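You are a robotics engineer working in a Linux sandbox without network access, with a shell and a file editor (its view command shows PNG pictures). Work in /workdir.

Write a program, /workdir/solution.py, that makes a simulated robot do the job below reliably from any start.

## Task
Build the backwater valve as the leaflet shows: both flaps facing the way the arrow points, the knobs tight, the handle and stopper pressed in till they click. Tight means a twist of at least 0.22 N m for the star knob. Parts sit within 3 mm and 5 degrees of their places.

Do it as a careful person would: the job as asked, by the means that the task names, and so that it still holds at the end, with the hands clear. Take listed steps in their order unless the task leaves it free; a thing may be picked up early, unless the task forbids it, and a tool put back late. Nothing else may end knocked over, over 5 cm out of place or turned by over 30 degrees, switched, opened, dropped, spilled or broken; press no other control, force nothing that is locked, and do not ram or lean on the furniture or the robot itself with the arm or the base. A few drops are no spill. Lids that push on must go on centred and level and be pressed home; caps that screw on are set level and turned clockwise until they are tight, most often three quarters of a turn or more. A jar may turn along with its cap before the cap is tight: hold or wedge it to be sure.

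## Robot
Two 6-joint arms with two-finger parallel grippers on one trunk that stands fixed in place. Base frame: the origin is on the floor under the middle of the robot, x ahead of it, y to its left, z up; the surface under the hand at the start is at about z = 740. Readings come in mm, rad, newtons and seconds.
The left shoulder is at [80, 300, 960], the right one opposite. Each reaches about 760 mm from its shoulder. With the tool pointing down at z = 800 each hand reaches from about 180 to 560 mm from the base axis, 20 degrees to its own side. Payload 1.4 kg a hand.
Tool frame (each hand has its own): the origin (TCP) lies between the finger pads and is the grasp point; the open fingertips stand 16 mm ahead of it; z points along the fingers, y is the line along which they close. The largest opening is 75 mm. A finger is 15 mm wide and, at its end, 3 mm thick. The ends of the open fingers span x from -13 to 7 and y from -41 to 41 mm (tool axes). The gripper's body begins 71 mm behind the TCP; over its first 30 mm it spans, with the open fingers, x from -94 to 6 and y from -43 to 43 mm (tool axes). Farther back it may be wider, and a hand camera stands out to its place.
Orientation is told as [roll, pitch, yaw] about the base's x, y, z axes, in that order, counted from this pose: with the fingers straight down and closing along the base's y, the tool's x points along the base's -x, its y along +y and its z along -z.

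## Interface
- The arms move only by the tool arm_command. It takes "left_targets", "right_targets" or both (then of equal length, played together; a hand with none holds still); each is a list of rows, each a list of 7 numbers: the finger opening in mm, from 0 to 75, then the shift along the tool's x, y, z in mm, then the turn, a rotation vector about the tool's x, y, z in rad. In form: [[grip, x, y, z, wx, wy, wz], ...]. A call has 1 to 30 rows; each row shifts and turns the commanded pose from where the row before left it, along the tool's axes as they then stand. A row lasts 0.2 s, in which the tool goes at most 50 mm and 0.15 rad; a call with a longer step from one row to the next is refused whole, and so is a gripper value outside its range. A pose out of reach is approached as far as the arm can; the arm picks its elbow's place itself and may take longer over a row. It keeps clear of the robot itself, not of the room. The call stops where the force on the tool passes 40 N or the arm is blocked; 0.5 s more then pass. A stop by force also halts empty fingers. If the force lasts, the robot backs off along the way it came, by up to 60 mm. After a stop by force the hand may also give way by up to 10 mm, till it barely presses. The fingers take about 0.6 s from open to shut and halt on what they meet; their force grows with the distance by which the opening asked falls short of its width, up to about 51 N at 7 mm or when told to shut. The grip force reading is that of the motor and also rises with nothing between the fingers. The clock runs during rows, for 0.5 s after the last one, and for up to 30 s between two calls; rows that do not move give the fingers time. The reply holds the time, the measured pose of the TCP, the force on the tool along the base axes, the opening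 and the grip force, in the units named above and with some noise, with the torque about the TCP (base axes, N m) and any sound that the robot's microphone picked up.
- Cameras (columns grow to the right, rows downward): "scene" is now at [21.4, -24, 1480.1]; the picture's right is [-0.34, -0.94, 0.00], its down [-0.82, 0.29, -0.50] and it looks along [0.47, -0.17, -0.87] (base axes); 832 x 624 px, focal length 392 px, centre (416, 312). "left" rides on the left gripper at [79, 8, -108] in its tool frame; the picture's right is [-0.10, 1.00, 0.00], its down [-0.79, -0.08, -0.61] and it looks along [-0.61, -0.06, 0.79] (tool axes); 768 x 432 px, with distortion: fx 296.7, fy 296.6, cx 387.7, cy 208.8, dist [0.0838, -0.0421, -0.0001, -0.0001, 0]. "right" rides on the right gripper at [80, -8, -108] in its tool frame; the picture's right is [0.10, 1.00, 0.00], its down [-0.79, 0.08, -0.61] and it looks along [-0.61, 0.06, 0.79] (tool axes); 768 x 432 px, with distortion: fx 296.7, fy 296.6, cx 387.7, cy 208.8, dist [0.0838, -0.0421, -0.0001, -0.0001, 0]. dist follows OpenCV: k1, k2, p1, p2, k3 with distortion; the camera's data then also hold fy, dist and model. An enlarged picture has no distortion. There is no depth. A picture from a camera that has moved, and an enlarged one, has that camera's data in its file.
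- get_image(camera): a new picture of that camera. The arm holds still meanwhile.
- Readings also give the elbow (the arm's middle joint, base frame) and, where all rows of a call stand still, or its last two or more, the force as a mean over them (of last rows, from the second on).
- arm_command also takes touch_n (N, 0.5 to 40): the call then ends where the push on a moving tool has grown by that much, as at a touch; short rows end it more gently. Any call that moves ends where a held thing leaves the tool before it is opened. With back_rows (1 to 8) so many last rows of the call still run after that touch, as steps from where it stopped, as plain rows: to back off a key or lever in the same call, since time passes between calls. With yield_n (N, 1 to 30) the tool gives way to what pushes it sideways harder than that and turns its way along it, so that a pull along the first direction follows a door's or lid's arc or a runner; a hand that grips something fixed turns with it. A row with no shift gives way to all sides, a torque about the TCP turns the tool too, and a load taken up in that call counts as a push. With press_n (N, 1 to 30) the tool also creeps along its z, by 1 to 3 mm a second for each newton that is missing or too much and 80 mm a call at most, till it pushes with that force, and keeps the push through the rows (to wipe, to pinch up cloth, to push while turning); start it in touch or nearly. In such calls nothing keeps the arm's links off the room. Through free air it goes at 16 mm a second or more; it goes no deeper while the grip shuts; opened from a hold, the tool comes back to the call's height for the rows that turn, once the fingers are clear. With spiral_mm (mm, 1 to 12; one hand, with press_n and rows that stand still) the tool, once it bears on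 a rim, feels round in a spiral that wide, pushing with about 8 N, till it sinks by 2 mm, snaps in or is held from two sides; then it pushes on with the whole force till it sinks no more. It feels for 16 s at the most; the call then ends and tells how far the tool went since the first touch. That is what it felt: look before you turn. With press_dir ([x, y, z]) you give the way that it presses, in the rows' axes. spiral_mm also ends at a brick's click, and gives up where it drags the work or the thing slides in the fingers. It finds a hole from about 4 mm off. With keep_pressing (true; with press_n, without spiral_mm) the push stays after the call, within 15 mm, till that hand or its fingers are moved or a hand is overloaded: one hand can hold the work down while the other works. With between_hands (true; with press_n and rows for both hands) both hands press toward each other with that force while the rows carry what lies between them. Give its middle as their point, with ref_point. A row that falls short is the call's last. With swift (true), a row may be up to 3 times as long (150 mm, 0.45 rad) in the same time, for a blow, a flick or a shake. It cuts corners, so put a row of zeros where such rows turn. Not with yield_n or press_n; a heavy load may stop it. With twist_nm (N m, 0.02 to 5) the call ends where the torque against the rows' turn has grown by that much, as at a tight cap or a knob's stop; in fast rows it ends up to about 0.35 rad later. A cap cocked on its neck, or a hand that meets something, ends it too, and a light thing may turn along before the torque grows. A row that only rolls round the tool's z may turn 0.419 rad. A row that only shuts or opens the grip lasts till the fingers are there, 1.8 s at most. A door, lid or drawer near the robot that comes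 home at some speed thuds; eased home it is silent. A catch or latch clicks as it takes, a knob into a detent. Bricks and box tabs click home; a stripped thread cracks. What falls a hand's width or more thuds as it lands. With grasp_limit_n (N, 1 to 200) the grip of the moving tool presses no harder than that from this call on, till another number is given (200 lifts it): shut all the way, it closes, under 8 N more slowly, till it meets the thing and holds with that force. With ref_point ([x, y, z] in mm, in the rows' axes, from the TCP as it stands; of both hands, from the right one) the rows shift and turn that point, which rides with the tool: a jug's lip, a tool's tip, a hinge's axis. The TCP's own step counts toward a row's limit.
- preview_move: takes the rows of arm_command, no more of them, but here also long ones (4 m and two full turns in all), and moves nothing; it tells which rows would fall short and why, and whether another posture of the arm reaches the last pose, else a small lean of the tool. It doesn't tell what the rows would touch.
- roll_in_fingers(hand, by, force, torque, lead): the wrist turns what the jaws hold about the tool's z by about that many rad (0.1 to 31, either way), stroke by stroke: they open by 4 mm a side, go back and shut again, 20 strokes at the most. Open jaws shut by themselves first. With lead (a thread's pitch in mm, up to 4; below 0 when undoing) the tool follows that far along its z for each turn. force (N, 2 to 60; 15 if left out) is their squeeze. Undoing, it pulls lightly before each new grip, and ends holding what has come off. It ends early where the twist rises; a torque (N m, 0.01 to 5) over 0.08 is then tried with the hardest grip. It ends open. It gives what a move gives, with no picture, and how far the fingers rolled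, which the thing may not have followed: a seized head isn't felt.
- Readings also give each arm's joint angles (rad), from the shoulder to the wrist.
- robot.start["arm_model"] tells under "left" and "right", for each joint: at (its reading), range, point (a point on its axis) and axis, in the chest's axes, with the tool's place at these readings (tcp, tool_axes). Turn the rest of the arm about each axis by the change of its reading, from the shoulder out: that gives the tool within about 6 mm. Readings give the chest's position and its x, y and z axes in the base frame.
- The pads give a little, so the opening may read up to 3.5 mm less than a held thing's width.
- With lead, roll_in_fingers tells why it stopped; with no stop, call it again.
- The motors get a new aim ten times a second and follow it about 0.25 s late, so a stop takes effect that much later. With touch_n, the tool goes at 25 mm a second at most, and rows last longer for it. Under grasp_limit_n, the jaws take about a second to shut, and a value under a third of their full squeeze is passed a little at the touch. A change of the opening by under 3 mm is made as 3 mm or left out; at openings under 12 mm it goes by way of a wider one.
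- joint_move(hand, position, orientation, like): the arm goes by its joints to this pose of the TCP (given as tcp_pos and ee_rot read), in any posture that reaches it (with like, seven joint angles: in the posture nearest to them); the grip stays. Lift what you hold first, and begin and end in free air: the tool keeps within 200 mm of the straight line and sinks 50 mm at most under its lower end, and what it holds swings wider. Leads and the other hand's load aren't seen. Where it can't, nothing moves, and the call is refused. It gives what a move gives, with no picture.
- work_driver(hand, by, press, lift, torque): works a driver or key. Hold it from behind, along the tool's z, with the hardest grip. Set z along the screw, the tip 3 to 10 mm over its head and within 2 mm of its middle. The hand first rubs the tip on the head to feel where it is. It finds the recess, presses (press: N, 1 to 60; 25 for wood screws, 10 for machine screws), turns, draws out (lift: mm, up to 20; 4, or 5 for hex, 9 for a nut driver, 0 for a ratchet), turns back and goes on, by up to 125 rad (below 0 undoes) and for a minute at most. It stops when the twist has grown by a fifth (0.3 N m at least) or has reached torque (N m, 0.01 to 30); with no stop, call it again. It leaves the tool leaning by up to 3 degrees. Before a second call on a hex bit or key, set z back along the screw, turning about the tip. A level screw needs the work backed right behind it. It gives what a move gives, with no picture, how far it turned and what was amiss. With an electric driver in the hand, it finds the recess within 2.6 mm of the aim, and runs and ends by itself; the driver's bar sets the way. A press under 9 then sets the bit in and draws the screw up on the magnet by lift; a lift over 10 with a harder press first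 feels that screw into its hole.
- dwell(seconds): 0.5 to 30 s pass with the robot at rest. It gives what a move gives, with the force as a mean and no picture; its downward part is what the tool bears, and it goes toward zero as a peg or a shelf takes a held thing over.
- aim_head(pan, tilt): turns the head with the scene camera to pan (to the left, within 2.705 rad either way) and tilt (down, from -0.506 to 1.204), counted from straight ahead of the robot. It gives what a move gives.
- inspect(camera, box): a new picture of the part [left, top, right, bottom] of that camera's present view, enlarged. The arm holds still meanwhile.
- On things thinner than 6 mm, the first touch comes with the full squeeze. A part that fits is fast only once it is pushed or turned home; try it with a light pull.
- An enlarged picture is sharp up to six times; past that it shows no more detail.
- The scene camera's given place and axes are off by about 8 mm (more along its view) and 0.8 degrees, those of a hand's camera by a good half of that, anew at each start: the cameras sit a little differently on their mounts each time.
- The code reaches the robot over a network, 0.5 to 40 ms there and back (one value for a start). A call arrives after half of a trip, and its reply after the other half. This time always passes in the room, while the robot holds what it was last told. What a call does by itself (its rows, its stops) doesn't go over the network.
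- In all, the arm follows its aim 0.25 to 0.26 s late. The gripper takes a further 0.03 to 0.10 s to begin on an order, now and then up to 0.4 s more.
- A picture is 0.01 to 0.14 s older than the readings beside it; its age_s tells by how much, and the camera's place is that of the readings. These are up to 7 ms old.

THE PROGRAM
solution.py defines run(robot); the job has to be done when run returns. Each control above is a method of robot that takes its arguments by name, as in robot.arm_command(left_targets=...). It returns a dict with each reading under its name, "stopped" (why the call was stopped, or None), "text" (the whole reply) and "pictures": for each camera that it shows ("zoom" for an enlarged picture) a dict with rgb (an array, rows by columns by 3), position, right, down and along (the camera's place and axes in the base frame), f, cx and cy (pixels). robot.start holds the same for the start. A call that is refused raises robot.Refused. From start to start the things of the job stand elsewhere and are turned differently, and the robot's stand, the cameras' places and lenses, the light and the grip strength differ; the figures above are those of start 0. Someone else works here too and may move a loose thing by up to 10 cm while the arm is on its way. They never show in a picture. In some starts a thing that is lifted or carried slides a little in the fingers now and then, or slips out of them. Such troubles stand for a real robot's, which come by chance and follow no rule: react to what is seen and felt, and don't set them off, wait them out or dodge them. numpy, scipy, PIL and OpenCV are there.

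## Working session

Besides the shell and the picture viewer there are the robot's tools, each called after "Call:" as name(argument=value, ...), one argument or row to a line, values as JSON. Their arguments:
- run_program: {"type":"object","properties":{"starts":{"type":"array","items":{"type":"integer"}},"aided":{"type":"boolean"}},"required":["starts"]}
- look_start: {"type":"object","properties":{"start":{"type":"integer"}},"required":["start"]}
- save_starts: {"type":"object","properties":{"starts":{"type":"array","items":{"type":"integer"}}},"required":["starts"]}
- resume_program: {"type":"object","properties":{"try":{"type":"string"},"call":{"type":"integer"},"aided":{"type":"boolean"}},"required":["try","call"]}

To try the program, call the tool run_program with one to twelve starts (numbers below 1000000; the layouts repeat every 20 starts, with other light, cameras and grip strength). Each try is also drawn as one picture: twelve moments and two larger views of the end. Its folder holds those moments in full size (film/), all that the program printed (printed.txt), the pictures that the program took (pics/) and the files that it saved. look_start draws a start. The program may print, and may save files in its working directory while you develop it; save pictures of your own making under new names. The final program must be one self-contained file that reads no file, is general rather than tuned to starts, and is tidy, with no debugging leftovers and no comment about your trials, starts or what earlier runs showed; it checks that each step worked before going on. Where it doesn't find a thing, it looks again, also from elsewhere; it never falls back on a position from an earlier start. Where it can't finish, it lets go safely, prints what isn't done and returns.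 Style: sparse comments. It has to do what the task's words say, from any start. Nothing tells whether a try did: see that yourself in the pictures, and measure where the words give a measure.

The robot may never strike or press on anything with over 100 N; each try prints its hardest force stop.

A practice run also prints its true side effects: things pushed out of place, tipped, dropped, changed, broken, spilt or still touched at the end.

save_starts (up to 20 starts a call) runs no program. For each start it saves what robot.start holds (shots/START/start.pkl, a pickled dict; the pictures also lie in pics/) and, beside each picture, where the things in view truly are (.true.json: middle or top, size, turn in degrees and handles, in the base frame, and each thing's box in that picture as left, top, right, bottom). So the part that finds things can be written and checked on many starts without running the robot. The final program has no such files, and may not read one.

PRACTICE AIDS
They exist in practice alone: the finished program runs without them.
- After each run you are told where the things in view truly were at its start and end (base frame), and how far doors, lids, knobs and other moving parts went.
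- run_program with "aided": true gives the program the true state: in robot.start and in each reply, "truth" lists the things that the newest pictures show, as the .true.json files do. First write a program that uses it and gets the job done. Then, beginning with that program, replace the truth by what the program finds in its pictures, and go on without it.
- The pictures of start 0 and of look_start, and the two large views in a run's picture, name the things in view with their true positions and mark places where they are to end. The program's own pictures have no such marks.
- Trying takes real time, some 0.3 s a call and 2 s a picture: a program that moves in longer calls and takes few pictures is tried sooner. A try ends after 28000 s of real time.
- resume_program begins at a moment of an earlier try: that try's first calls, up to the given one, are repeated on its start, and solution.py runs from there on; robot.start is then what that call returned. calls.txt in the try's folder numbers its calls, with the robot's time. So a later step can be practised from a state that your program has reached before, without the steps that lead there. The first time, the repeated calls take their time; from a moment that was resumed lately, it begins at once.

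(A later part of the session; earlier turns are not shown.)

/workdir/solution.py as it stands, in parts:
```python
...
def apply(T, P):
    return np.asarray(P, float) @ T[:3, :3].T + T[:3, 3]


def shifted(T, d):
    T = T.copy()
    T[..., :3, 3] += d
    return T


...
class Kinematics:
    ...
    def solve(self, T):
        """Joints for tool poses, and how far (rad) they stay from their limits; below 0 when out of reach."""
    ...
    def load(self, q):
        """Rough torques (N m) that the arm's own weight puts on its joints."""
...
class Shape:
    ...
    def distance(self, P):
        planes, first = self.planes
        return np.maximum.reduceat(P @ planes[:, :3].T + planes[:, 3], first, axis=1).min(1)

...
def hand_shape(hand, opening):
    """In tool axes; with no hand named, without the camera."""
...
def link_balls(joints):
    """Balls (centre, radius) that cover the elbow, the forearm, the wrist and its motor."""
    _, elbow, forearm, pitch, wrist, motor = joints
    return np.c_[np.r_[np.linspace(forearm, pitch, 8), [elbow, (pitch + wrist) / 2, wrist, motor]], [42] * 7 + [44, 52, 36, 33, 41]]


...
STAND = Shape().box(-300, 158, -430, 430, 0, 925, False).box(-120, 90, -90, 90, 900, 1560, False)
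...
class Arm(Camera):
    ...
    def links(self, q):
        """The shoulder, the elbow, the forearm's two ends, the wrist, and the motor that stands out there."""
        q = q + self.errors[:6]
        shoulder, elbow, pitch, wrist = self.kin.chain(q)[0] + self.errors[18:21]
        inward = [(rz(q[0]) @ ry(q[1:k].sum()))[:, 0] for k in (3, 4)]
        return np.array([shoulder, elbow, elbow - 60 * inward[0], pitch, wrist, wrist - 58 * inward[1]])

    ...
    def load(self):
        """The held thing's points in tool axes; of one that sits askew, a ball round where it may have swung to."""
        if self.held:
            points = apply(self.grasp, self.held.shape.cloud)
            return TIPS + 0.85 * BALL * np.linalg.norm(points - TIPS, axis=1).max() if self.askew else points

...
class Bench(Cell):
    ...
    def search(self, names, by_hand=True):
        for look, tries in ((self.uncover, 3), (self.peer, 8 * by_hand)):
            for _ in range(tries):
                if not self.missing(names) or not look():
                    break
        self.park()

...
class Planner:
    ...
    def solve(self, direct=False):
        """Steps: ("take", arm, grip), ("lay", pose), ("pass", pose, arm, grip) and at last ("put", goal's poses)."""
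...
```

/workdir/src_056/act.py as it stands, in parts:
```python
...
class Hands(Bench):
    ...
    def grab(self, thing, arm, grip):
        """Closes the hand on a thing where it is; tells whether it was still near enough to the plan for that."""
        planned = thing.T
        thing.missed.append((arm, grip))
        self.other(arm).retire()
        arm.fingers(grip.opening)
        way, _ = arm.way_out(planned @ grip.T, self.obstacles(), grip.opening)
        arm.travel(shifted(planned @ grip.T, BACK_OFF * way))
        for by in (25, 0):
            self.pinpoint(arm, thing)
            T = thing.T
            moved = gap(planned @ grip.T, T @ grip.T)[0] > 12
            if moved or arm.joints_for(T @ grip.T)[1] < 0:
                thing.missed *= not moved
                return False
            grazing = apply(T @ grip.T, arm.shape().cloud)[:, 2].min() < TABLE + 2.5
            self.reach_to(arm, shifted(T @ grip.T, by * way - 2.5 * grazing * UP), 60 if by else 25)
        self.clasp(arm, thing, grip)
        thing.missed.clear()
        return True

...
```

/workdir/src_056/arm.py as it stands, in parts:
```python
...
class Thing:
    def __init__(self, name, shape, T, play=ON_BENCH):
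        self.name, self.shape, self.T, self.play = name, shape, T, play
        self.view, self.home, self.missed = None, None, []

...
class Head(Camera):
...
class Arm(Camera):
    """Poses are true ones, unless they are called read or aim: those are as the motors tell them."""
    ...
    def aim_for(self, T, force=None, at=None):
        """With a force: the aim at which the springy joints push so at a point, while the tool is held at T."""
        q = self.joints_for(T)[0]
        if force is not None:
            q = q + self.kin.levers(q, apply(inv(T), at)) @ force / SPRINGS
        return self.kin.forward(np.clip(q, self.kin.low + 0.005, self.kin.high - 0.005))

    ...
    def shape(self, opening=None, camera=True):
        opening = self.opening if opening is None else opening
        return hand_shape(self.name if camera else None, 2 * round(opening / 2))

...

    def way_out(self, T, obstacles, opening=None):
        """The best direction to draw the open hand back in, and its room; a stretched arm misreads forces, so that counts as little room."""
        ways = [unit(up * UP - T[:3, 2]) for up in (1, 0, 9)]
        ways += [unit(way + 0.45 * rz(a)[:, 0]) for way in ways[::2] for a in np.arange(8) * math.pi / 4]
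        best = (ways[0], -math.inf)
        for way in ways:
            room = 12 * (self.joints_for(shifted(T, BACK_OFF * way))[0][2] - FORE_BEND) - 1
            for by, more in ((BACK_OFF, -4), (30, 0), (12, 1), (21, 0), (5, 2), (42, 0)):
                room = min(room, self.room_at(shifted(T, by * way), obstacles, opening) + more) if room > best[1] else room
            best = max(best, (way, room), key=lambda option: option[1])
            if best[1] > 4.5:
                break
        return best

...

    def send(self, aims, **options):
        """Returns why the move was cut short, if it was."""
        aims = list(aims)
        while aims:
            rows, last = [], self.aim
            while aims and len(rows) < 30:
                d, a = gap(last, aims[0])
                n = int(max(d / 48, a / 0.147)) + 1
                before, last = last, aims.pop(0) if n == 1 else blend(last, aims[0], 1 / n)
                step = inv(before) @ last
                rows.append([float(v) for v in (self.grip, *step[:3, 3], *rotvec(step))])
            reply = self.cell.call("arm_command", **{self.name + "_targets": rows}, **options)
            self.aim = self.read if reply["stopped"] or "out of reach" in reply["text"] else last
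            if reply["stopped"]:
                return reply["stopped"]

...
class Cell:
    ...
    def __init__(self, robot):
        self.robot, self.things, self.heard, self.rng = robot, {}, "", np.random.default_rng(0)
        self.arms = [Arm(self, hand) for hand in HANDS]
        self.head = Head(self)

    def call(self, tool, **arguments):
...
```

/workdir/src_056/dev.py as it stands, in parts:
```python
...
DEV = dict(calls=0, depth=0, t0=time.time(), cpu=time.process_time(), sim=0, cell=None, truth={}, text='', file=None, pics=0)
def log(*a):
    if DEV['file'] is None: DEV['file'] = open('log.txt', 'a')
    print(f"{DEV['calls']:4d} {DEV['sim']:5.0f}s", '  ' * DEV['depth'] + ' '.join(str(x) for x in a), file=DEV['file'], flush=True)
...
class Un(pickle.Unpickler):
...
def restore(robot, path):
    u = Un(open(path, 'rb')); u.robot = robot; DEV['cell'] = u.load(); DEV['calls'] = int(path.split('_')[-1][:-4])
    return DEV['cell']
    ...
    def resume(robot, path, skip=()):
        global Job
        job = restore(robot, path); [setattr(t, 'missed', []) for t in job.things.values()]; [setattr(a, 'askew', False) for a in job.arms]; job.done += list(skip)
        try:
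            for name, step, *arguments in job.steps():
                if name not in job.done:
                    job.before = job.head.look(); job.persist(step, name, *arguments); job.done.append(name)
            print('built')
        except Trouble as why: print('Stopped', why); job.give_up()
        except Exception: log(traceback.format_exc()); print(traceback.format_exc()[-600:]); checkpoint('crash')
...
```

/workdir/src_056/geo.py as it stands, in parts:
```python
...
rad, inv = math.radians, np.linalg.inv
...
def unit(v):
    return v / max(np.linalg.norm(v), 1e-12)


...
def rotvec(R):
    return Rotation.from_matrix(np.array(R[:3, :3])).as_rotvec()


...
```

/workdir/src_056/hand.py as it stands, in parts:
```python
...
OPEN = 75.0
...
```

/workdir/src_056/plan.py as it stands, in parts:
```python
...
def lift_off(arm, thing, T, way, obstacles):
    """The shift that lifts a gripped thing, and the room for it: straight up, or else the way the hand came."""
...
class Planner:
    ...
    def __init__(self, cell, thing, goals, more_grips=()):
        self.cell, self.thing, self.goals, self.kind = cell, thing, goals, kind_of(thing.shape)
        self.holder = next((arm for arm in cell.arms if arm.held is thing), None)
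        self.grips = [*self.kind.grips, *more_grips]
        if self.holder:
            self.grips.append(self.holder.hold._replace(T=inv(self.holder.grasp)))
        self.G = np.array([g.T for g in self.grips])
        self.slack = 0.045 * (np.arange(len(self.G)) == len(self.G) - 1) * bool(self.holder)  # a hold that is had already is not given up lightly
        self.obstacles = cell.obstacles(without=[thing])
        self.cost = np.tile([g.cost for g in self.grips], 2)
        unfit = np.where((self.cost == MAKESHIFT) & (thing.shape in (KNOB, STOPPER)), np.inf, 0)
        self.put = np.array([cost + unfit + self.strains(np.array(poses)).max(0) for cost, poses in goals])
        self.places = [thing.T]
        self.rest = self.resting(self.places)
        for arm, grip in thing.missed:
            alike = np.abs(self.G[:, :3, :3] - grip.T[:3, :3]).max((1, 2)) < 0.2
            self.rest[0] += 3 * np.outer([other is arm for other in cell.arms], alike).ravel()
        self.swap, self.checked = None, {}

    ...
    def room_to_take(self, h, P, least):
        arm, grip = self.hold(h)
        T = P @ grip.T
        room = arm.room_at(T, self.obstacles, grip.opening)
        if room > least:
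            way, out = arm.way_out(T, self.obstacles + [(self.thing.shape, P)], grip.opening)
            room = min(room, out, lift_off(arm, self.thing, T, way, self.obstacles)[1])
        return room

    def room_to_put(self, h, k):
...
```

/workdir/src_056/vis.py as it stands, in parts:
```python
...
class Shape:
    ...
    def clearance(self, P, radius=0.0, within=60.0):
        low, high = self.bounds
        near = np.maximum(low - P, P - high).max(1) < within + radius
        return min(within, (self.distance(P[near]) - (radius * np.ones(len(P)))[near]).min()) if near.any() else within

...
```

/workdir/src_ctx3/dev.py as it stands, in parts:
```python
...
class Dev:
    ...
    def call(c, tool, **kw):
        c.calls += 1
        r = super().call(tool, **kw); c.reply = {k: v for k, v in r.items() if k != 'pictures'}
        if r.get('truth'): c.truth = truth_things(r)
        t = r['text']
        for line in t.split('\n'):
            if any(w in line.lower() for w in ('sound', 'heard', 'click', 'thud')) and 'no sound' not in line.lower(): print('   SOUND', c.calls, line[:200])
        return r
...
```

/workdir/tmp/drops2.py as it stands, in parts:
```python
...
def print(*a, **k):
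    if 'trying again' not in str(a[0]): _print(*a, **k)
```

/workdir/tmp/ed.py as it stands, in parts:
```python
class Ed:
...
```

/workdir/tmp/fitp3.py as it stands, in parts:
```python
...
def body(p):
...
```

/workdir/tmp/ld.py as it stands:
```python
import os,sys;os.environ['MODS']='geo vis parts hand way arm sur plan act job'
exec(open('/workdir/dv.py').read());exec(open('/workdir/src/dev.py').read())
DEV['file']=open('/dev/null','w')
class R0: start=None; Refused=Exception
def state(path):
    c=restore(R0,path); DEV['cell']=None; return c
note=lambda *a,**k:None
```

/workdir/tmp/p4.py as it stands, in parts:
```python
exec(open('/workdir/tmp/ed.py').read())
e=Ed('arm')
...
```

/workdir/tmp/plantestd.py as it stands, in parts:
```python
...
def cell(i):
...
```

```bash
cd /workdir; cp final_056.py solution.py; cat > tmp/q7.py <<'EOF'
exec(open('/workdir/tmp/ld.py').read())
import json,re
job=state('/workdir/runs/057_start215/state_677.pkl')
P=json.load(open('/workdir/runs/058_start215/probe.json'))
rows=[]
for o in P:
    arm=job.arms[o['hand']=='right']; A=np.array(o['A']); t=o['text']
    m=re.search(r'row (\d+): ([^;]*); short by ([\d.]+) mm',t)
    if not m: k,why,s=31,'none',0
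    else: k,why,s=int(m.group(1)),m.group(2),float(m.group(3))
    if k<=2: rows.append((o['hand'][0],k,why,s)); continue
    T=shifted(A,(-2.0*(k-2)+s,0,0)); q,mg=arm.kin.solve(T)
    c=hand_shape(None,int(o['opening'])).cloud; d=STAND.distance(apply(T,c)); j=np.argmin(d)
    cc=hand_shape(o['hand'],int(o['opening'])).cloud; dc=STAND.distance(apply(T,cc))
    sv=arm.errors.copy(); arm.errors[:]=0; b=link_balls(arm.links(q)); arm.errors[:]=sv; db=STAND.distance(b[:,:3])-b[:,3]
    rows.append((o['hand'][0],k,why[-12:],s,o['opening'],T[:3,3].round(0).tolist(),T[:3,2].round(2).tolist(),'hand',round(d[j]),c[j].round(0).tolist(),apply(T,c[j]).round(0).tolist(),'cam',round(dc.min()),'links',round(db.min())))
import collections
print(collections.Counter((r[1]<=2,r[2]) for r in rows))
for r in sorted([r for r in rows if r[1]>2],key=lambda r:-r[8])[::3]: print(*r)
EOF
python3 tmp/q7.py | cut -c1-190
```

```text
Counter({(False, "robot's body"): 272, (True, "the arm would meet the robot's body"): 39, (False, 'none'): 22, (True, "the arm can't take that pose from this posture"): 4, (True, 'joint 4 at
l 4 robot's body 4.0 75.0 [299.0, 159.0, 762.0] [0.49, -0.27, -0.83] hand 45 [-16.0, -16.0, -205.0] [203.0, 193.0, 941.0] cam 0 links 17
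l 5 robot's body 5.0 20.0 [277.0, 226.0, 790.0] [0.35, 0.41, -0.84] hand 43 [12.0, 44.0, -101.0] [201.0, 205.0, 869.0] cam 2 links 46
r 8 robot's body 5.0 50.0 [282.0, -262.0, 790.0] [0.42, 0.35, -0.83] hand 42 [-24.0, 24.0, -193.0] [200.0, -299.0, 965.0] cam 0 links 29
l 6 robot's body 3.0 75.0 [282.0, 359.0, 830.0] [0.53, -0.31, -0.79] hand 40 [12.0, -44.0, -101.0] [198.0, 357.0, 902.0] cam -1 links 33
r 5 robot's body 4.0 75.0 [260.0, -332.0, 762.0] [0.16, -0.2, -0.97] hand 33 [10.0, -64.0, -80.0] [191.0, -349.0, 837.0] cam 1 links 44
r 11 robot's body 4.0 20.0 [254.0, -362.0, 790.0] [0.23, -0.31, -0.92] hand 30 [12.0, -44.0, -101.0] [188.0, -348.0, 878.0] cam -8 links 34
r 15 robot's body 5.0 20.0 [239.0, -149.0, 762.0] [0.1, -0.17, -0.98] hand 27 [12.0, -44.0, -101.0] [185.0, -144.0, 859.0] cam -2 links 44
l 18 robot's body 4.0 20.0 [227.0, 302.0, 762.0] [-0.01, -0.06, -1.0] hand 24 [10.0, 45.0, -60.0] [182.0, 300.0, 822.0] cam 24 links 32
r 18 robot's body 4.0 20.0 [235.0, -207.0, 762.0] [-0.05, 0.36, -0.93] hand 24 [-94.0, 45.0, -60.0] [182.0, -147.0, 852.0] cam 24 links 38
l 18 robot's body 3.0 20.0 [243.0, 265.0, 762.0] [0.03, 0.16, -0.99] hand 23 [-95.0, -44.0, -101.0] [181.0, 164.0, 846.0] cam 23 links 33
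r 18 robot's body 4.0 20.0 [248.0, -170.0, 762.0] [-0.04, 0.14, -0.99] hand 23 [-94.0, 45.0, -60.0] [181.0, -101.0, 835.0] cam 23 links 38
l 18 robot's body 3.0 20.0 [224.0, 190.0, 790.0] [-0.04, -0.19, -0.98] hand 22 [10.0, 45.0, -60.0] [180.0, 201.0, 851.0] cam 22 links 46
r 19 robot's body 5.0 20.0 [248.0, -163.0, 762.0] [-0.01, 0.04, -1.0] hand 22 [-94.0, 45.0, -60.0] [180.0, -87.0, 826.0] cam 22 links 35
r 19 robot's body 3.0 20.0 [221.0, -281.0, 762.0] [-0.06, 0.21, -0.98] hand 21 [10.0, -45.0, -60.0] [179.0, -297.0, 823.0] cam 21 links 49
r 19 robot's body 4.0 20.0 [241.0, -138.0, 762.0] [-0.26, 0.47, -0.84] hand 21 [-94.0, 45.0, -60.0] [179.0, -119.0, 863.0] cam 21 links 65
l 19 robot's body 3.0 20.0 [226.0, 381.0, 762.0] [0.03, 0.08, -1.0] hand 19 [12.0, 44.0, -101.0] [177.0, 377.0, 862.0] cam 11 links 36
l 17 robot's body 3.0 20.0 [210.0, 287.0, 830.0] [0.03, 0.01, -1.0] hand 19 [12.0, 44.0, -101.0] [177.0, 320.0, 931.0] cam 4 links 53
r 15 robot's body 3.0 75.0 [207.0, -336.0, 762.0] [0.03, -0.01, -1.0] hand 18 [10.0, -64.0, -80.0] [176.0, -393.0, 842.0] cam -53 links 39
l 17 robot's body 4.0 75.0 [260.0, -143.0, 762.0] [0.37, -0.46, -0.81] hand 17 [10.0, -64.0, -80.0] [175.0, -140.0, 820.0] cam -1 links -7
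l 18 robot's body 4.0 50.0 [228.0, 230.0, 790.0] [0.01, -0.68, -0.73] hand 17 [10.0, -52.0, -80.0] [175.0, 290.0, 842.0] cam 17 links 34
l 17 robot's body 3.0 50.0 [227.0, 209.0, 762.0] [-0.0, 0.17, -0.99] hand 17 [10.0, -52.0, -60.0] [175.0, 208.0, 823.0] cam 17 links 32
r 18 robot's body 4.0 50.0 [227.0, -134.0, 762.0] [-0.04, 0.8, -0.6] hand 17 [-94.0, 52.0, -60.0] [175.0, -129.0, 873.0] cam 17 links 7
r 18 robot's body 4.0 50.0 [226.0, -378.0, 762.0] [-0.03, -0.17, -0.98] hand 17 [10.0, 52.0, -60.0] [175.0, -368.0, 823.0] cam 17 links 39
l 19 robot's body 5.0 50.0 [227.0, 339.0, 762.0] [0.01, -0.03, -1.0] hand 16 [10.0, -52.0, -80.0] [174.0, 334.0, 842.0] cam 16 links 37
l 18 robot's body 4.0 50.0 [223.0, 243.0, 762.0] [-0.06, 0.18, -0.98] hand 16 [10.0, -52.0, -60.0] [174.0, 225.0, 823.0] cam 16 links 54
l 18 robot's body 4.0 50.0 [225.0, 267.0, 790.0] [-0.04, -0.27, -0.96] hand 16 [10.0, 52.0, -60.0] [174.0, 281.0, 850.0] cam 16 links 43
r 18 robot's body 4.0 50.0 [228.0, -334.0, 790.0] [0.01, 0.18, -0.98] hand 16 [10.0, 52.0, -80.0] [174.0, -354.0, 867.0] cam 16 links 37
r 20 robot's body 4.0 20.0 [236.0, -354.0, 790.0] [0.17, -0.66, -0.73] hand 16 [12.0, -44.0, -101.0] [174.0, -289.0, 856.0] cam 16 links 19
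l 19 robot's body 4.0 50.0 [221.0, 412.0, 762.0] [-0.08, 0.28, -0.96] hand 15 [10.0, -52.0, -60.0] [173.0, 390.0, 822.0] cam 15 links 46
l 19 robot's body 4.0 50.0 [256.0, 328.0, 762.0] [-0.06, 0.13, -0.99] hand 15 [-94.0, 52.0, -60.0] [173.0, 381.0, 835.0] cam 15 links 48
r 19 robot's body 4.0 50.0 [184.0, -339.0, 762.0] [-0.12, 0.01, -0.99] hand 15 [6.0, -28.0, 16.0] [173.0, -366.0, 747.0] cam -51 links 54
r 18 robot's body 3.0 50.0 [252.0, -136.0, 762.0] [0.01, -0.02, -1.0] hand 15 [-94.0, 52.0, -80.0] [173.0, -61.0, 840.0] cam 15 links 36
l 19 robot's body 4.0 50.0 [250.0, 241.0, 762.0] [-0.17, -0.31, -0.93] hand 14 [-94.0, -52.0, -60.0] [172.0, 209.0, 852.0] cam 14 links 65
r 19 robot's body 4.0 50.0 [230.0, -291.0, 762.0] [0.08, -0.17, -0.98] hand 14 [10.0, -52.0, -80.0] [172.0, -291.0, 839.0] cam -2 links 38
r 21 robot's body 4.0 20.0 [219.0, -300.0, 790.0] [0.05, -0.06, -1.0] hand 14 [12.0, -44.0, -101.0] [172.0, -312.0, 890.0] cam -24 links 42
r 19 robot's body 3.0 50.0 [212.0, -175.0, 762.0] [-0.14, -0.2, -0.97] hand 14 [10.0, 52.0, -60.0] [172.0, -142.0, 823.0] cam 8 links 54
l 20 robot's body 4.0 50.0 [224.0, 258.0, 762.0] [0.05, -0.08, -1.0] hand 13 [10.0, -52.0, -80.0] [171.0, 245.0, 841.0] cam -1 links 36
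r 20 robot's body 4.0 50.0 [217.0, -380.0, 762.0] [-0.08, 0.17, -0.98] hand 13 [10.0, -52.0, -60.0] [171.0, -403.0, 823.0] cam 5 links 56
l 20 robot's body 4.0 50.0 [209.0, 139.0, 762.0] [-0.14, -0.18, -0.97] hand 12 [10.0, 52.0, -60.0] [170.0, 174.0, 823.0] cam -13 links 55
r 20 robot's body 4.0 50.0 [238.0, -126.0, 790.0] [0.2, 0.58, -0.79] hand 12 [10.0, 52.0, -80.0] [170.0, -163.0, 847.0] cam 12 links 19
r 20 robot's body 4.0 50.0 [267.0, -121.0, 762.0] [-0.05, 0.06, -1.0] hand 12 [-94.0, 52.0, -60.0] [170.0, -85.0, 829.0] cam 12 links 45
l 21 robot's body 5.0 50.0 [201.0, 215.0, 830.0] [-0.2, 0.2, -0.96] hand 11 [10.0, -52.0, -60.0] [169.0, 174.0, 890.0] cam 11 links 68
r 21 robot's body 3.0 20.0 [236.0, -264.0, 762.0] [0.22, 0.48, -0.85] hand 11 [12.0, 44.0, -101.0] [169.0, -303.0, 841.0] cam 9 links 13
l 22 robot's body 3.0 20.0 [212.0, 381.0, 762.0] [0.06, 0.05, -1.0] hand 10 [12.0, 44.0, -101.0] [168.0, 402.0, 862.0] cam -49 links 36
l 22 robot's body 3.0 50.0 [224.0, 357.0, 830.0] [0.01, -0.19, -0.98] hand 10 [-61.0, 52.0, -80.0] [168.0, 428.0, 897.0] cam 10 links 29
r 22 robot's body 5.0 50.0 [237.0, -286.0, 790.0] [0.24, 0.48, -0.84] hand 10 [10.0, 52.0, -80.0] [168.0, -309.0, 852.0] cam 5 links 23
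l 23 robot's body 4.0 20.0 [178.0, 142.0, 830.0] [-0.19, -0.03, -0.98] hand 9 [6.0, 13.0, 16.0] [167.0, 154.0, 816.0] cam 9 links 61
l 22 robot's body 4.0 50.0 [210.0, 293.0, 762.0] [0.02, 0.01, -1.0] hand 9 [10.0, 52.0, -80.0] [167.0, 324.0, 842.0] cam -43 links 37
r 22 robot's body 5.0 50.0 [189.0, -160.0, 790.0] [-0.19, 0.1, -0.98] hand 9 [10.0, -52.0, -60.0] [167.0, -207.0, 851.0] cam -16 links 64
r 21 robot's body 3.0 50.0 [191.0, -163.0, 762.0] [-0.21, 0.14, -0.97] hand 9 [6.0, -28.0, 16.0] [167.0, -180.0, 748.0] cam -32 links 64
l 22 robot's body 4.0 50.0 [208.0, 235.0, 762.0] [0.04, -0.03, -1.0] hand 8 [10.0, -52.0, -80.0] [166.0, 201.0, 841.0] cam -45 links 35
r 22 robot's body 4.0 50.0 [182.0, -368.0, 830.0] [-0.19, -0.05, -0.98] hand 8 [6.0, 28.0, 16.0] [166.0, -343.0, 816.0] cam 8 links 65
r 23 robot's body 5.0 50.0 [195.0, -364.0, 762.0] [-0.07, 0.04, -1.0] hand 7 [10.0, -52.0, -60.0] [165.0, -407.0, 823.0] cam -46 links 48
l 21 robot's body 3.0 75.0 [256.0, 383.0, 790.0] [0.01, -0.02, -1.0] hand 6 [-82.0, 62.0, -58.0] [164.0, 432.0, 846.0] cam 6 links 41
l 23 robot's body 3.0 50.0 [256.0, 126.0, 790.0] [-0.16, -0.16, -0.97] hand 6 [-94.0, -52.0, -60.0] [164.0, 109.0, 870.0] cam 6 links 55
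r 23 robot's body 4.0 75.0 [175.0, -274.0, 762.0] [-0.18, 0.01, -0.98] hand 6 [6.0, -40.0, 16.0] [164.0, -314.0, 747.0] cam -46 links 57
r 20 robot's body 4.0 75.0 [247.0, -130.0, 762.0] [0.32, 0.51, -0.8] hand 5 [10.0, 64.0, -80.0] [163.0, -143.0, 820.0] cam 0 links 2
r 23 robot's body 3.0 50.0 [229.0, 135.0, 830.0] [0.17, 0.71, -0.69] hand 5 [10.0, 52.0, -80.0] [163.0, 83.0, 878.0] cam 5 links 1
l 18 robot's body 4.0 75.0 [234.0, 211.0, 762.0] [-0.14, -0.58, -0.8] hand 4 [-94.0, -64.0, -60.0] [162.0, 187.0, 866.0] cam 4 links 51
l 31 none 0 20.0 [234.0, 406.0, 790.0] [0.5, -0.14, -0.86] hand 4 [12.0, -44.0, -101.0] [162.0, 380.0, 870.0] cam -1 links -3
l 24 robot's body 4.0 50.0 [237.0, 196.0, 830.0] [0.31, -0.56, -0.77] hand 4 [12.0, -44.0, -101.0] [162.0, 239.0, 900.0] cam -3 links 28
l 18 robot's body 4.0 75.0 [227.0, 238.0, 762.0] [0.0, 0.16, -0.99] hand 4 [10.0, 64.0, -80.0] [162.0, 217.0, 839.0] cam 4 links 35
r 23 robot's body 3.0 75.0 [242.0, -376.0, 790.0] [0.07, 0.26, -0.96] hand 4 [-57.0, -64.0, -80.0] [160.0, -434.0, 852.0] cam 4 links 29
r 19 robot's body 4.0 75.0 [214.0, -272.0, 762.0] [-0.11, -0.17, -0.98] hand 4 [10.0, 64.0, -60.0] [162.0, -235.0, 823.0] cam 4 links 60
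r 18 robot's body 3.0 75.0 [222.0, -304.0, 762.0] [-0.07, -0.23, -0.97] hand 4 [10.0, 64.0, -60.0] [162.0, -280.0, 823.0] cam 4 links 53
r 18 robot's body 4.0 75.0 [235.0, -186.0, 790.0] [0.02, 0.24, -0.97] hand 4 [-94.0, -64.0, -80.0] [162.0, -290.0, 845.0] cam 4 links 32
r 19 robot's body 4.0 75.0 [245.0, -303.0, 762.0] [-0.02, 0.08, -1.0] hand 3 [-94.0, 64.0, -60.0] [161.0, -232.0, 829.0] cam 3 links 36
r 24 robot's body 3.0 50.0 [181.0, -177.0, 762.0] [-0.03, -0.01, -1.0] hand 3 [10.0, 52.0, -60.0] [161.0, -128.0, 822.0] cam -58 links 32
r 18 robot's body 3.0 75.0 [228.0, -186.0, 762.0] [0.02, 0.08, -1.0] hand 3 [10.0, 64.0, -80.0] [161.0, -189.0, 841.0] cam 3 links 36
r 19 robot's body 4.0 75.0 [220.0, -308.0, 790.0] [-0.08, 0.21, -0.97] hand 3 [10.0, -64.0, -60.0] [161.0, -333.0, 851.0] cam 3 links 56
l 20 robot's body 4.0 75.0 [215.0, 314.0, 762.0] [-0.08, -0.12, -0.99] hand 2 [10.0, 64.0, -60.0] [160.0, 348.0, 823.0] cam -9 links 58
r 23 robot's body 5.0 75.0 [189.0, -207.0, 762.0] [-0.16, -0.08, -0.98] hand 2 [10.0, 64.0, -60.0] [160.0, -150.0, 823.0] cam -37 links 57
r 25 robot's body 3.0 50.0 [223.0, -150.0, 790.0] [-0.34, 0.53, -0.78] hand 2 [-94.0, 52.0, -60.0] [160.0, -148.0, 896.0] cam 2 links 66
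r 19 robot's body 4.0 75.0 [224.0, -124.0, 762.0] [-0.2, 0.79, -0.58] hand 2 [-94.0, 64.0, -60.0] [160.0, -134.0, 873.0] cam 2 links 39
l 20 robot's body 4.0 75.0 [232.0, 221.0, 762.0] [0.12, 0.34, -0.93] hand 1 [10.0, 64.0, -80.0] [159.0, 206.0, 833.0] cam 1 links 34
r 23 robot's body 5.0 75.0 [207.0, -240.0, 790.0] [0.03, -0.02, -1.0] hand 1 [10.0, -64.0, -80.0] [159.0, -285.0, 870.0] cam -37 links 43
r 30 robot's body 4.0 50.0 [212.0, -416.0, 830.0] [-0.14, -0.54, -0.83] hand 0 [-68.0, -48.0, -54.0] [158.0, -429.0, 913.0] cam 0 links 35
r 20 robot's body 3.0 75.0 [238.0, -329.0, 762.0] [0.21, -0.57, -0.8] hand 0 [10.0, -64.0, -80.0] [158.0, -298.0, 820.0] cam 0 links 18
r 26 robot's body 3.0 50.0 [201.0, -121.0, 790.0] [0.18, 0.06, -0.98] hand -1 [12.0, 44.0, -101.0] [157.0, -89.0, 887.0] cam -53 links 21
r 21 robot's body 4.0 75.0 [221.0, -407.0, 830.0] [-0.03, -0.71, -0.71] hand -1 [-46.0, -64.0, -60.0] [157.0, -395.0, 904.0] cam -1 links 33
l 27 robot's body 4.0 50.0 [216.0, 408.0, 830.0] [0.13, 0.21, -0.97] hand -2 [10.0, 52.0, -80.0] [156.0, 412.0, 905.0] cam -19 links 44
r 31 none 0 20.0 [241.0, -383.0, 762.0] [0.47, 0.36, -0.8] hand -2 [-24.0, 24.0, -182.0] [156.0, -418.0, 922.0] cam -2 links -3
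r 28 robot's body 5.0 50.0 [166.0, -157.0, 762.0] [-0.22, 0.01, -0.98] hand -3 [6.0, -28.0, 16.0] [155.0, -184.0, 748.0] cam -44 links 54
l 31 none 0 75.0 [224.0, 409.0, 762.0] [0.43, -0.17, -0.89] hand -4 [12.0, -44.0, -101.0] [154.0, 389.0, 846.0] cam -4 links -1
l 31 none 0 50.0 [241.0, 358.0, 762.0] [0.43, -0.51, -0.75] hand -5 [-24.0, -24.0, -188.0] [153.0, 424.0, 918.0] cam -5 links -3
r 29 robot's body 4.0 20.0 [224.0, -297.0, 830.0] [0.28, -0.47, -0.83] hand -6 [12.0, -44.0, -101.0] [152.0, -263.0, 908.0] cam -32 links 35
r 30 robot's body 5.0 50.0 [164.0, -189.0, 762.0] [-0.26, 0.02, -0.96] hand -6 [6.0, -28.0, 16.0] [152.0, -216.0, 748.0] cam -41 links 57
r 27 robot's body 4.0 75.0 [215.0, -238.0, 830.0] [-0.13, 0.6, -0.79] hand -7 [-60.0, 62.0, -52.0] [151.0, -236.0, 908.0] cam -7 links 38
l 24 robot's body 4.0 75.0 [220.0, 182.0, 830.0] [0.06, -0.44, -0.89] hand -8 [10.0, -64.0, -80.0] [150.0, 217.0, 897.0] cam -8 links 40
l 29 robot's body 5.0 75.0 [222.0, 376.0, 830.0] [-0.03, 0.13, -0.99] hand -8 [-60.0, 62.0, -52.0] [150.0, 415.0, 889.0] cam -8 links 43
r 31 none 0 50.0 [184.0, -395.0, 830.0] [0.27, -0.0, -0.96] hand -8 [12.0, -22.0, -84.0] [150.0, -417.0, 908.0] cam -21 links 44
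l 31 none 0 50.0 [233.0, 137.0, 830.0] [-0.23, -0.2, -0.95] hand -9 [-94.0, -52.0, -60.0] [145.0, 129.0, 916.0] cam -9 links 48
l 27 robot's body 3.0 75.0 [209.0, 240.0, 830.0] [0.16, -0.13, -0.98] hand -10 [10.0, -64.0, -80.0] [148.0, 207.0, 906.0] cam -14 links 44
r 27 robot's body 4.0 75.0 [238.0, -134.0, 790.0] [-0.27, 0.28, -0.92] hand -10 [-94.0, 64.0, -60.0] [148.0, -132.0, 882.0] cam -10 links 62
l 31 none 0 20.0 [216.0, 127.0, 830.0] [0.42, 0.2, -0.88] hand -11 [12.0, 44.0, -101.0] [145.0, 142.0, 914.0] cam -48 links 23
l 31 none 0 50.0 [225.0, 284.0, 830.0] [0.4, 0.46, -0.79] hand -13 [12.0, 44.0, -101.0] [145.0, 259.0, 903.0] cam -53 links 31
l 28 robot's body 3.0 75.0 [208.0, 263.0, 830.0] [0.14, 0.14, -0.98] hand -14 [10.0, 64.0, -80.0] [144.0, 291.0, 906.0] cam -14 links 44
l 29 robot's body 5.0 75.0 [224.0, 173.0, 830.0] [0.25, -0.5, -0.83] hand -15 [10.0, -64.0, -80.0] [143.0, 191.0, 891.0] cam -15 links 35
```

```bash
cd /workdir; python3 - <<'EOF'
import json,re,collections
P=json.load(open('/workdir/runs/058_start215/probe.json'))
c=collections.Counter(re.sub(r'row [\d, ]+','row N',re.sub(r'-?\d+\.\d+','x',o['text'])) for o in P)
for t,n in c.most_common(): print(n,t[:330])
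exec(open('/workdir/tmp/ed.py').read())
e=Ed('arm')
e("self.view, self.home, self.missed = None, None, []","self.view, self.home = None, None")
e('''    def way_out(self, T, obstacles, opening=None):''','''    def barred(self, T):
        """Whether the robot would keep the hand from this pose, for being too close to its own body."""
        if STAND.clearance(apply(T, self.shape(OPEN).cloud)) > 20:
            return False
        row = self.row(self.read, self.aim_for(shifted(T, -3 * unit(T[:3, 3] * (1, 1, 0)))))
        return "no clear posture" in self.cell.call("preview_move", **{self.name + "_targets": [row]})["text"]

    def way_out(self, T, obstacles, opening=None):''')
e('''    def send(self, aims, **options):''','''    def row(self, start, end):
        step = inv(start) @ end
        return [float(v) for v in (self.grip, *step[:3, 3], *rotvec(step))]

    def send(self, aims, **options):''')
e('''                step = inv(before) @ last
                rows.append([float(v) for v in (self.grip, *step[:3, 3], *rotvec(step))])
''','''                rows.append(self.row(before, last))
''')
e('''        self.head = Head(self)
''','''        self.head, self.missed = Head(self), []
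''')
e=Ed('plan')
e('''        for arm, grip in thing.missed:
            alike = np.abs(self.G[:, :3, :3] - grip.T[:3, :3]).max((1, 2)) < 0.2
''','''        for arm, T in cell.missed:
            alike = (np.abs(thing.T @ self.G - T) < (0.2, 0.2, 0.2, 25)).all((1, 2))
''')
e('''            room = min(room, out, lift_off(arm, self.thing, T, way, self.obstacles)[1])
        return room
''','''            room = min(room, out, lift_off(arm, self.thing, T, way, self.obstacles)[1])
        return least if room > least and arm.barred(T) else room
''')
e=Ed('act')
e("thing.missed.append((arm, grip))","self.missed.append((arm, planned @ grip.T))")
e("thing.missed *= not moved","self.missed *= not moved")
e("thing.missed.clear()","self.missed.clear()")
e=Ed('dev')
e("[setattr(t, 'missed', []) for t in job.things.values()]; ","")
e("DEV['cell'] = u.load(); ","DEV['cell'] = u.load(); DEV['cell'].missed = []; ")
EOF
cat >> src/dev.py <<'EOF'
_barred = Arm.barred
def dev_barred(self, T):
    n = DEV['calls']; r = _barred(self, T)
    if DEV['calls'] > n: log('BARRED' if r else 'allowed', self.name, T[:3, 3].round(0), T[:3, 2].round(2), f'room {STAND.clearance(apply(T, self.shape(50, False).cloud)):.0f}', DEV['text'][:260])
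    return r
Arm.barred = dev_barred
EOF
grep -n "def clearance" -A16 src/geo.py; diff -r src src_056 | grep -c '^[<>]'
cat > tmp/e61.py <<'EOF'
def run(robot):
    resume(robot, '/workdir/runs/057_start215/state_677.pkl', ['knob 4', 'handle', 'stopper'])
EOF
./b.sh tmp/e61.py; sed -n 675,680p runs/057_start215/calls.txt | cut -c1-120; ls tmp/e5*.py; cat tmp/e58.py 2>/dev/null | head -12
```

```text
115 right hand would fall short: row N(row N: the arm would meet the robot's body; short by x mm and x rad; no clear posture reaches the last pose from here; it does with the tool turned by [x, x, x] rad about the base axes)
104 left hand would fall short: row N(row N: the arm would meet the robot's body; short by x mm and x rad; no clear posture reaches the last pose from here; it does with the tool turned by [x, x, x] rad about the base axes)
48 left hand would fall short: row N(row N: the arm would meet the robot's body; short by x mm and x rad; no clear posture reaches the last pose from here)
44 right hand would fall short: row N(row N: the arm would meet the robot's body; short by x mm and x rad; no clear posture reaches the last pose from here)
22 every row is in reach
2 left hand would fall short: row N(row N: the arm can't take that pose from this posture; short by x mm and x rad; no clear posture reaches the last pose from here; it does with the tool turned by [x, x, x] rad about the base axes)
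1 left hand would fall short: row N(row N: joint 4 at its end (1 is at the shoulder); short by x mm and x rad; no clear posture reaches the last pose from here; it does with the tool turned by [x, x, x] rad about the base axes)
1 right hand would fall short: row N(row N: the arm can't take that pose from this posture; short by x mm and x rad; no clear posture reaches the last pose from here)
1 right hand would fall short: row N(row N: the arm is stretched; short by x mm and x rad; no clear posture reaches the last pose from here)
1 right hand would fall short: row N(row N: the arm can't take that pose from this posture; short by x mm and x rad; no clear posture reaches the last pose from here; it does with the tool turned by [x, x, x] rad about the base axes)
1 right hand would fall short: row N(row N: joint 4 at its end (1 is at the shoulder); short by x mm and x rad; no clear posture reaches the last pose from here; it does with the tool turned by [x, x, x] rad about the base axes)
40
3154 solution.py
675 1257.8 s arm_command
676 1261.0 s arm_command
677 1261.0 s inspect
678 1261.2 s get_image
679 1261.3 s get_image
680 1261.8 s inspect
tmp/e5.py
```

```bash
cd /workdir; diff -r src_056 src | grep '^[<>]' | cut -c1-200; grep -n "def clearance" -A16 src/*.py | cut -c1-170; tail -3 solution.py; cat /workdir/tmp/ed.py
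```

```text
<         thing.missed.append((arm, grip))
>         self.missed.append((arm, planned @ grip.T))
<                 thing.missed *= not moved
>                 self.missed *= not moved
<         thing.missed.clear()
>         self.missed.clear()
<         self.view, self.home, self.missed = None, None, []
>         self.view, self.home = None, None
>     def barred(self, T):
>         """Whether the robot would keep the hand from this pose, for being too close to its own body."""
>         if STAND.clearance(apply(T, self.shape(OPEN).cloud)) > 20:
>             return False
>         row = self.row(self.read, self.aim_for(shifted(T, -3 * unit(T[:3, 3] * (1, 1, 0)))))
>         return "no clear posture" in self.cell.call("preview_move", **{self.name + "_targets": [row]})["text"]
> 
>     def row(self, start, end):
>         step = inv(start) @ end
>         return [float(v) for v in (self.grip, *step[:3, 3], *rotvec(step))]
> 
<                 step = inv(before) @ last
<                 rows.append([float(v) for v in (self.grip, *step[:3, 3], *rotvec(step))])
>                 rows.append(self.row(before, last))
<         self.head = Head(self)
>         self.head, self.missed = Head(self), []
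<     u = Un(open(path, 'rb')); u.robot = robot; DEV['cell'] = u.load(); DEV['calls'] = int(path.split('_')[-1][:-4])
>     u = Un(open(path, 'rb')); u.robot = robot; DEV['cell'] = u.load(); DEV['cell'].missed = []; DEV['calls'] = int(path.split('_')[-1][:-4])
<         job = restore(robot, path); [setattr(t, 'missed', []) for t in job.things.values()]; [setattr(a, 'askew', False) for a in job.arms]; job.done += list(skip)
>         job = restore(robot, path); [setattr(a, 'askew', False) for a in job.arms]; job.done += list(skip)
> _barred = Arm.barred
> def dev_barred(self, T):
>     n = DEV['calls']; r = _barred(self, T)
>     if DEV['calls'] > n: log('BARRED' if r else 'allowed', self.name, T[:3, 3].round(0), T[:3, 2].round(2), f'room {STAND.clearance(apply(T, self.shape(50, False).cloud)):.0f}', DEV['text'][:260])
>     return r
> Arm.barred = dev_barred
<         for arm, grip in thing.missed:
<             alike = np.abs(self.G[:, :3, :3] - grip.T[:3, :3]).max((1, 2)) < 0.2
>         for arm, T in cell.missed:
>             alike = (np.abs(thing.T @ self.G - T) < (0.2, 0.2, 0.2, 25)).all((1, 2))
<         return room
>         return least if room > least and arm.barred(T) else room
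src/vis.py:87:    def clearance(self, P, radius=0.0, within=60.0):
src/vis.py-88-        low, high = self.bounds
src/vis.py-89-        near = np.maximum(low - P, P - high).max(1) < within + radius
src/vis.py-90-        return min(within, (self.distance(P[near]) - (radius * np.ones(len(P)))[near]).min()) if near.any() else within
src/vis.py-91-
src/vis.py-92-    def hides(self, P, eye, grow=-0.4):
src/vis.py-93-        hidden = np.zeros(len(P), bool)
src/vis.py-94-        if not self.solids:
src/vis.py-95-            return hidden
src/vis.py-96-        low, high = self.bounds
src/vis.py-97-        rays = P - eye
src/vis.py-98-        near = (np.linalg.norm(np.cross(rays, (low + high) / 2 - eye), axis=1)
src/vis.py-99-                < (np.linalg.norm(high - low) / 2 + 8) * np.linalg.norm(rays, axis=1))
src/vis.py-100-        planes, first = self.planes
src/vis.py-101-        for some in batches(np.flatnonzero(near), 1000):
src/vis.py-102-            a = P[some] @ planes[:, :3].T + (planes[:, 3] - grow)
src/vis.py-103-            slope = planes[:, :3] @ eye + (planes[:, 3] - grow) - a
Arm.barred = dev_barred
def run(robot):
    resume(robot, '/workdir/runs/057_start215/state_677.pkl', ['knob 4', 'handle', 'stopper'])
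class Ed:
    def __init__(s,name): s.p=f'/workdir/src/{name}.py';s.s=open(s.p).read()
    def __call__(s,a,b):
        assert s.s.count(a)==1,(s.p,s.s.count(a),a)
        s.s=s.s.replace(a,b);open(s.p,'w').write(s.s);return s
    def between(s,a,b,new):
        i=s.s.index(a);j=s.s.index(b,i+1);s.s=s.s[:i]+new+s.s[j:];open(s.p,'w').write(s.s);return s
```

Call:
resume_program(
  try="057_start215",
  call=677,
)

```text
start 215: the program ran to its end; ended at 1691 s after 236 calls; force stops 0; side effects: none; picture: runs/059_start215/film.png
truly, at the start (base frame, mm): steel flap gate middle [653.0, -296.0, 815.0], turned 144.0 degrees; black flap gate middle [709.0, -337.0, 815.0], turned 144.0 degrees; lid gasket middle [506.0, -167.0, 757.0], turned -166.0 degrees; backwater valve lid middle [133.0, -705.0, 758.0], turned -140.0 degrees; star knob middle [522.0, -492.0, 753.0], turned -118.0 degrees; star knob middle [291.0, -312.0, 753.0], turned 1.0 degrees; star knob middle [233.0, -264.0, 753.0], turned 58.0 degrees; star knob middle [203.0, -335.0, 753.0], turned 76.0 degrees; locking handle middle [352.0, -625.0, 752.0], turned 61.0 degrees; test stopper middle [-28.0, -609.0, 756.0], turned -125.0 degrees; lever block middle [88.0, -499.0, 757.0], turned -135.0 degrees; backwater valve leaflet middle [381.0, -843.0, 873.0], turned -143.0 degrees
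truly, at the end (base frame, mm): steel flap gate middle [405.0, -402.0, 823.0], turned -135.0 degrees; black flap gate middle [356.0, -451.0, 823.0], turned -135.0 degrees; lid gasket middle [374.0, -432.0, 891.0], turned -135.0 degrees; backwater valve lid middle [374.0, -431.0, 911.0], turned -135.0 degrees; star knob middle [497.0, -418.0, 914.0], turned -136.0 degrees; star knob middle [362.0, -553.0, 914.0], turned 38.0 degrees; star knob middle [233.0, -264.0, 753.0], turned 58.0 degrees; star knob middle [388.0, -307.0, 914.0], turned 110.0 degrees; locking handle middle [352.0, -625.0, 752.0], turned 61.0 degrees
The knob 3 holds 0.32 N m.
built
```

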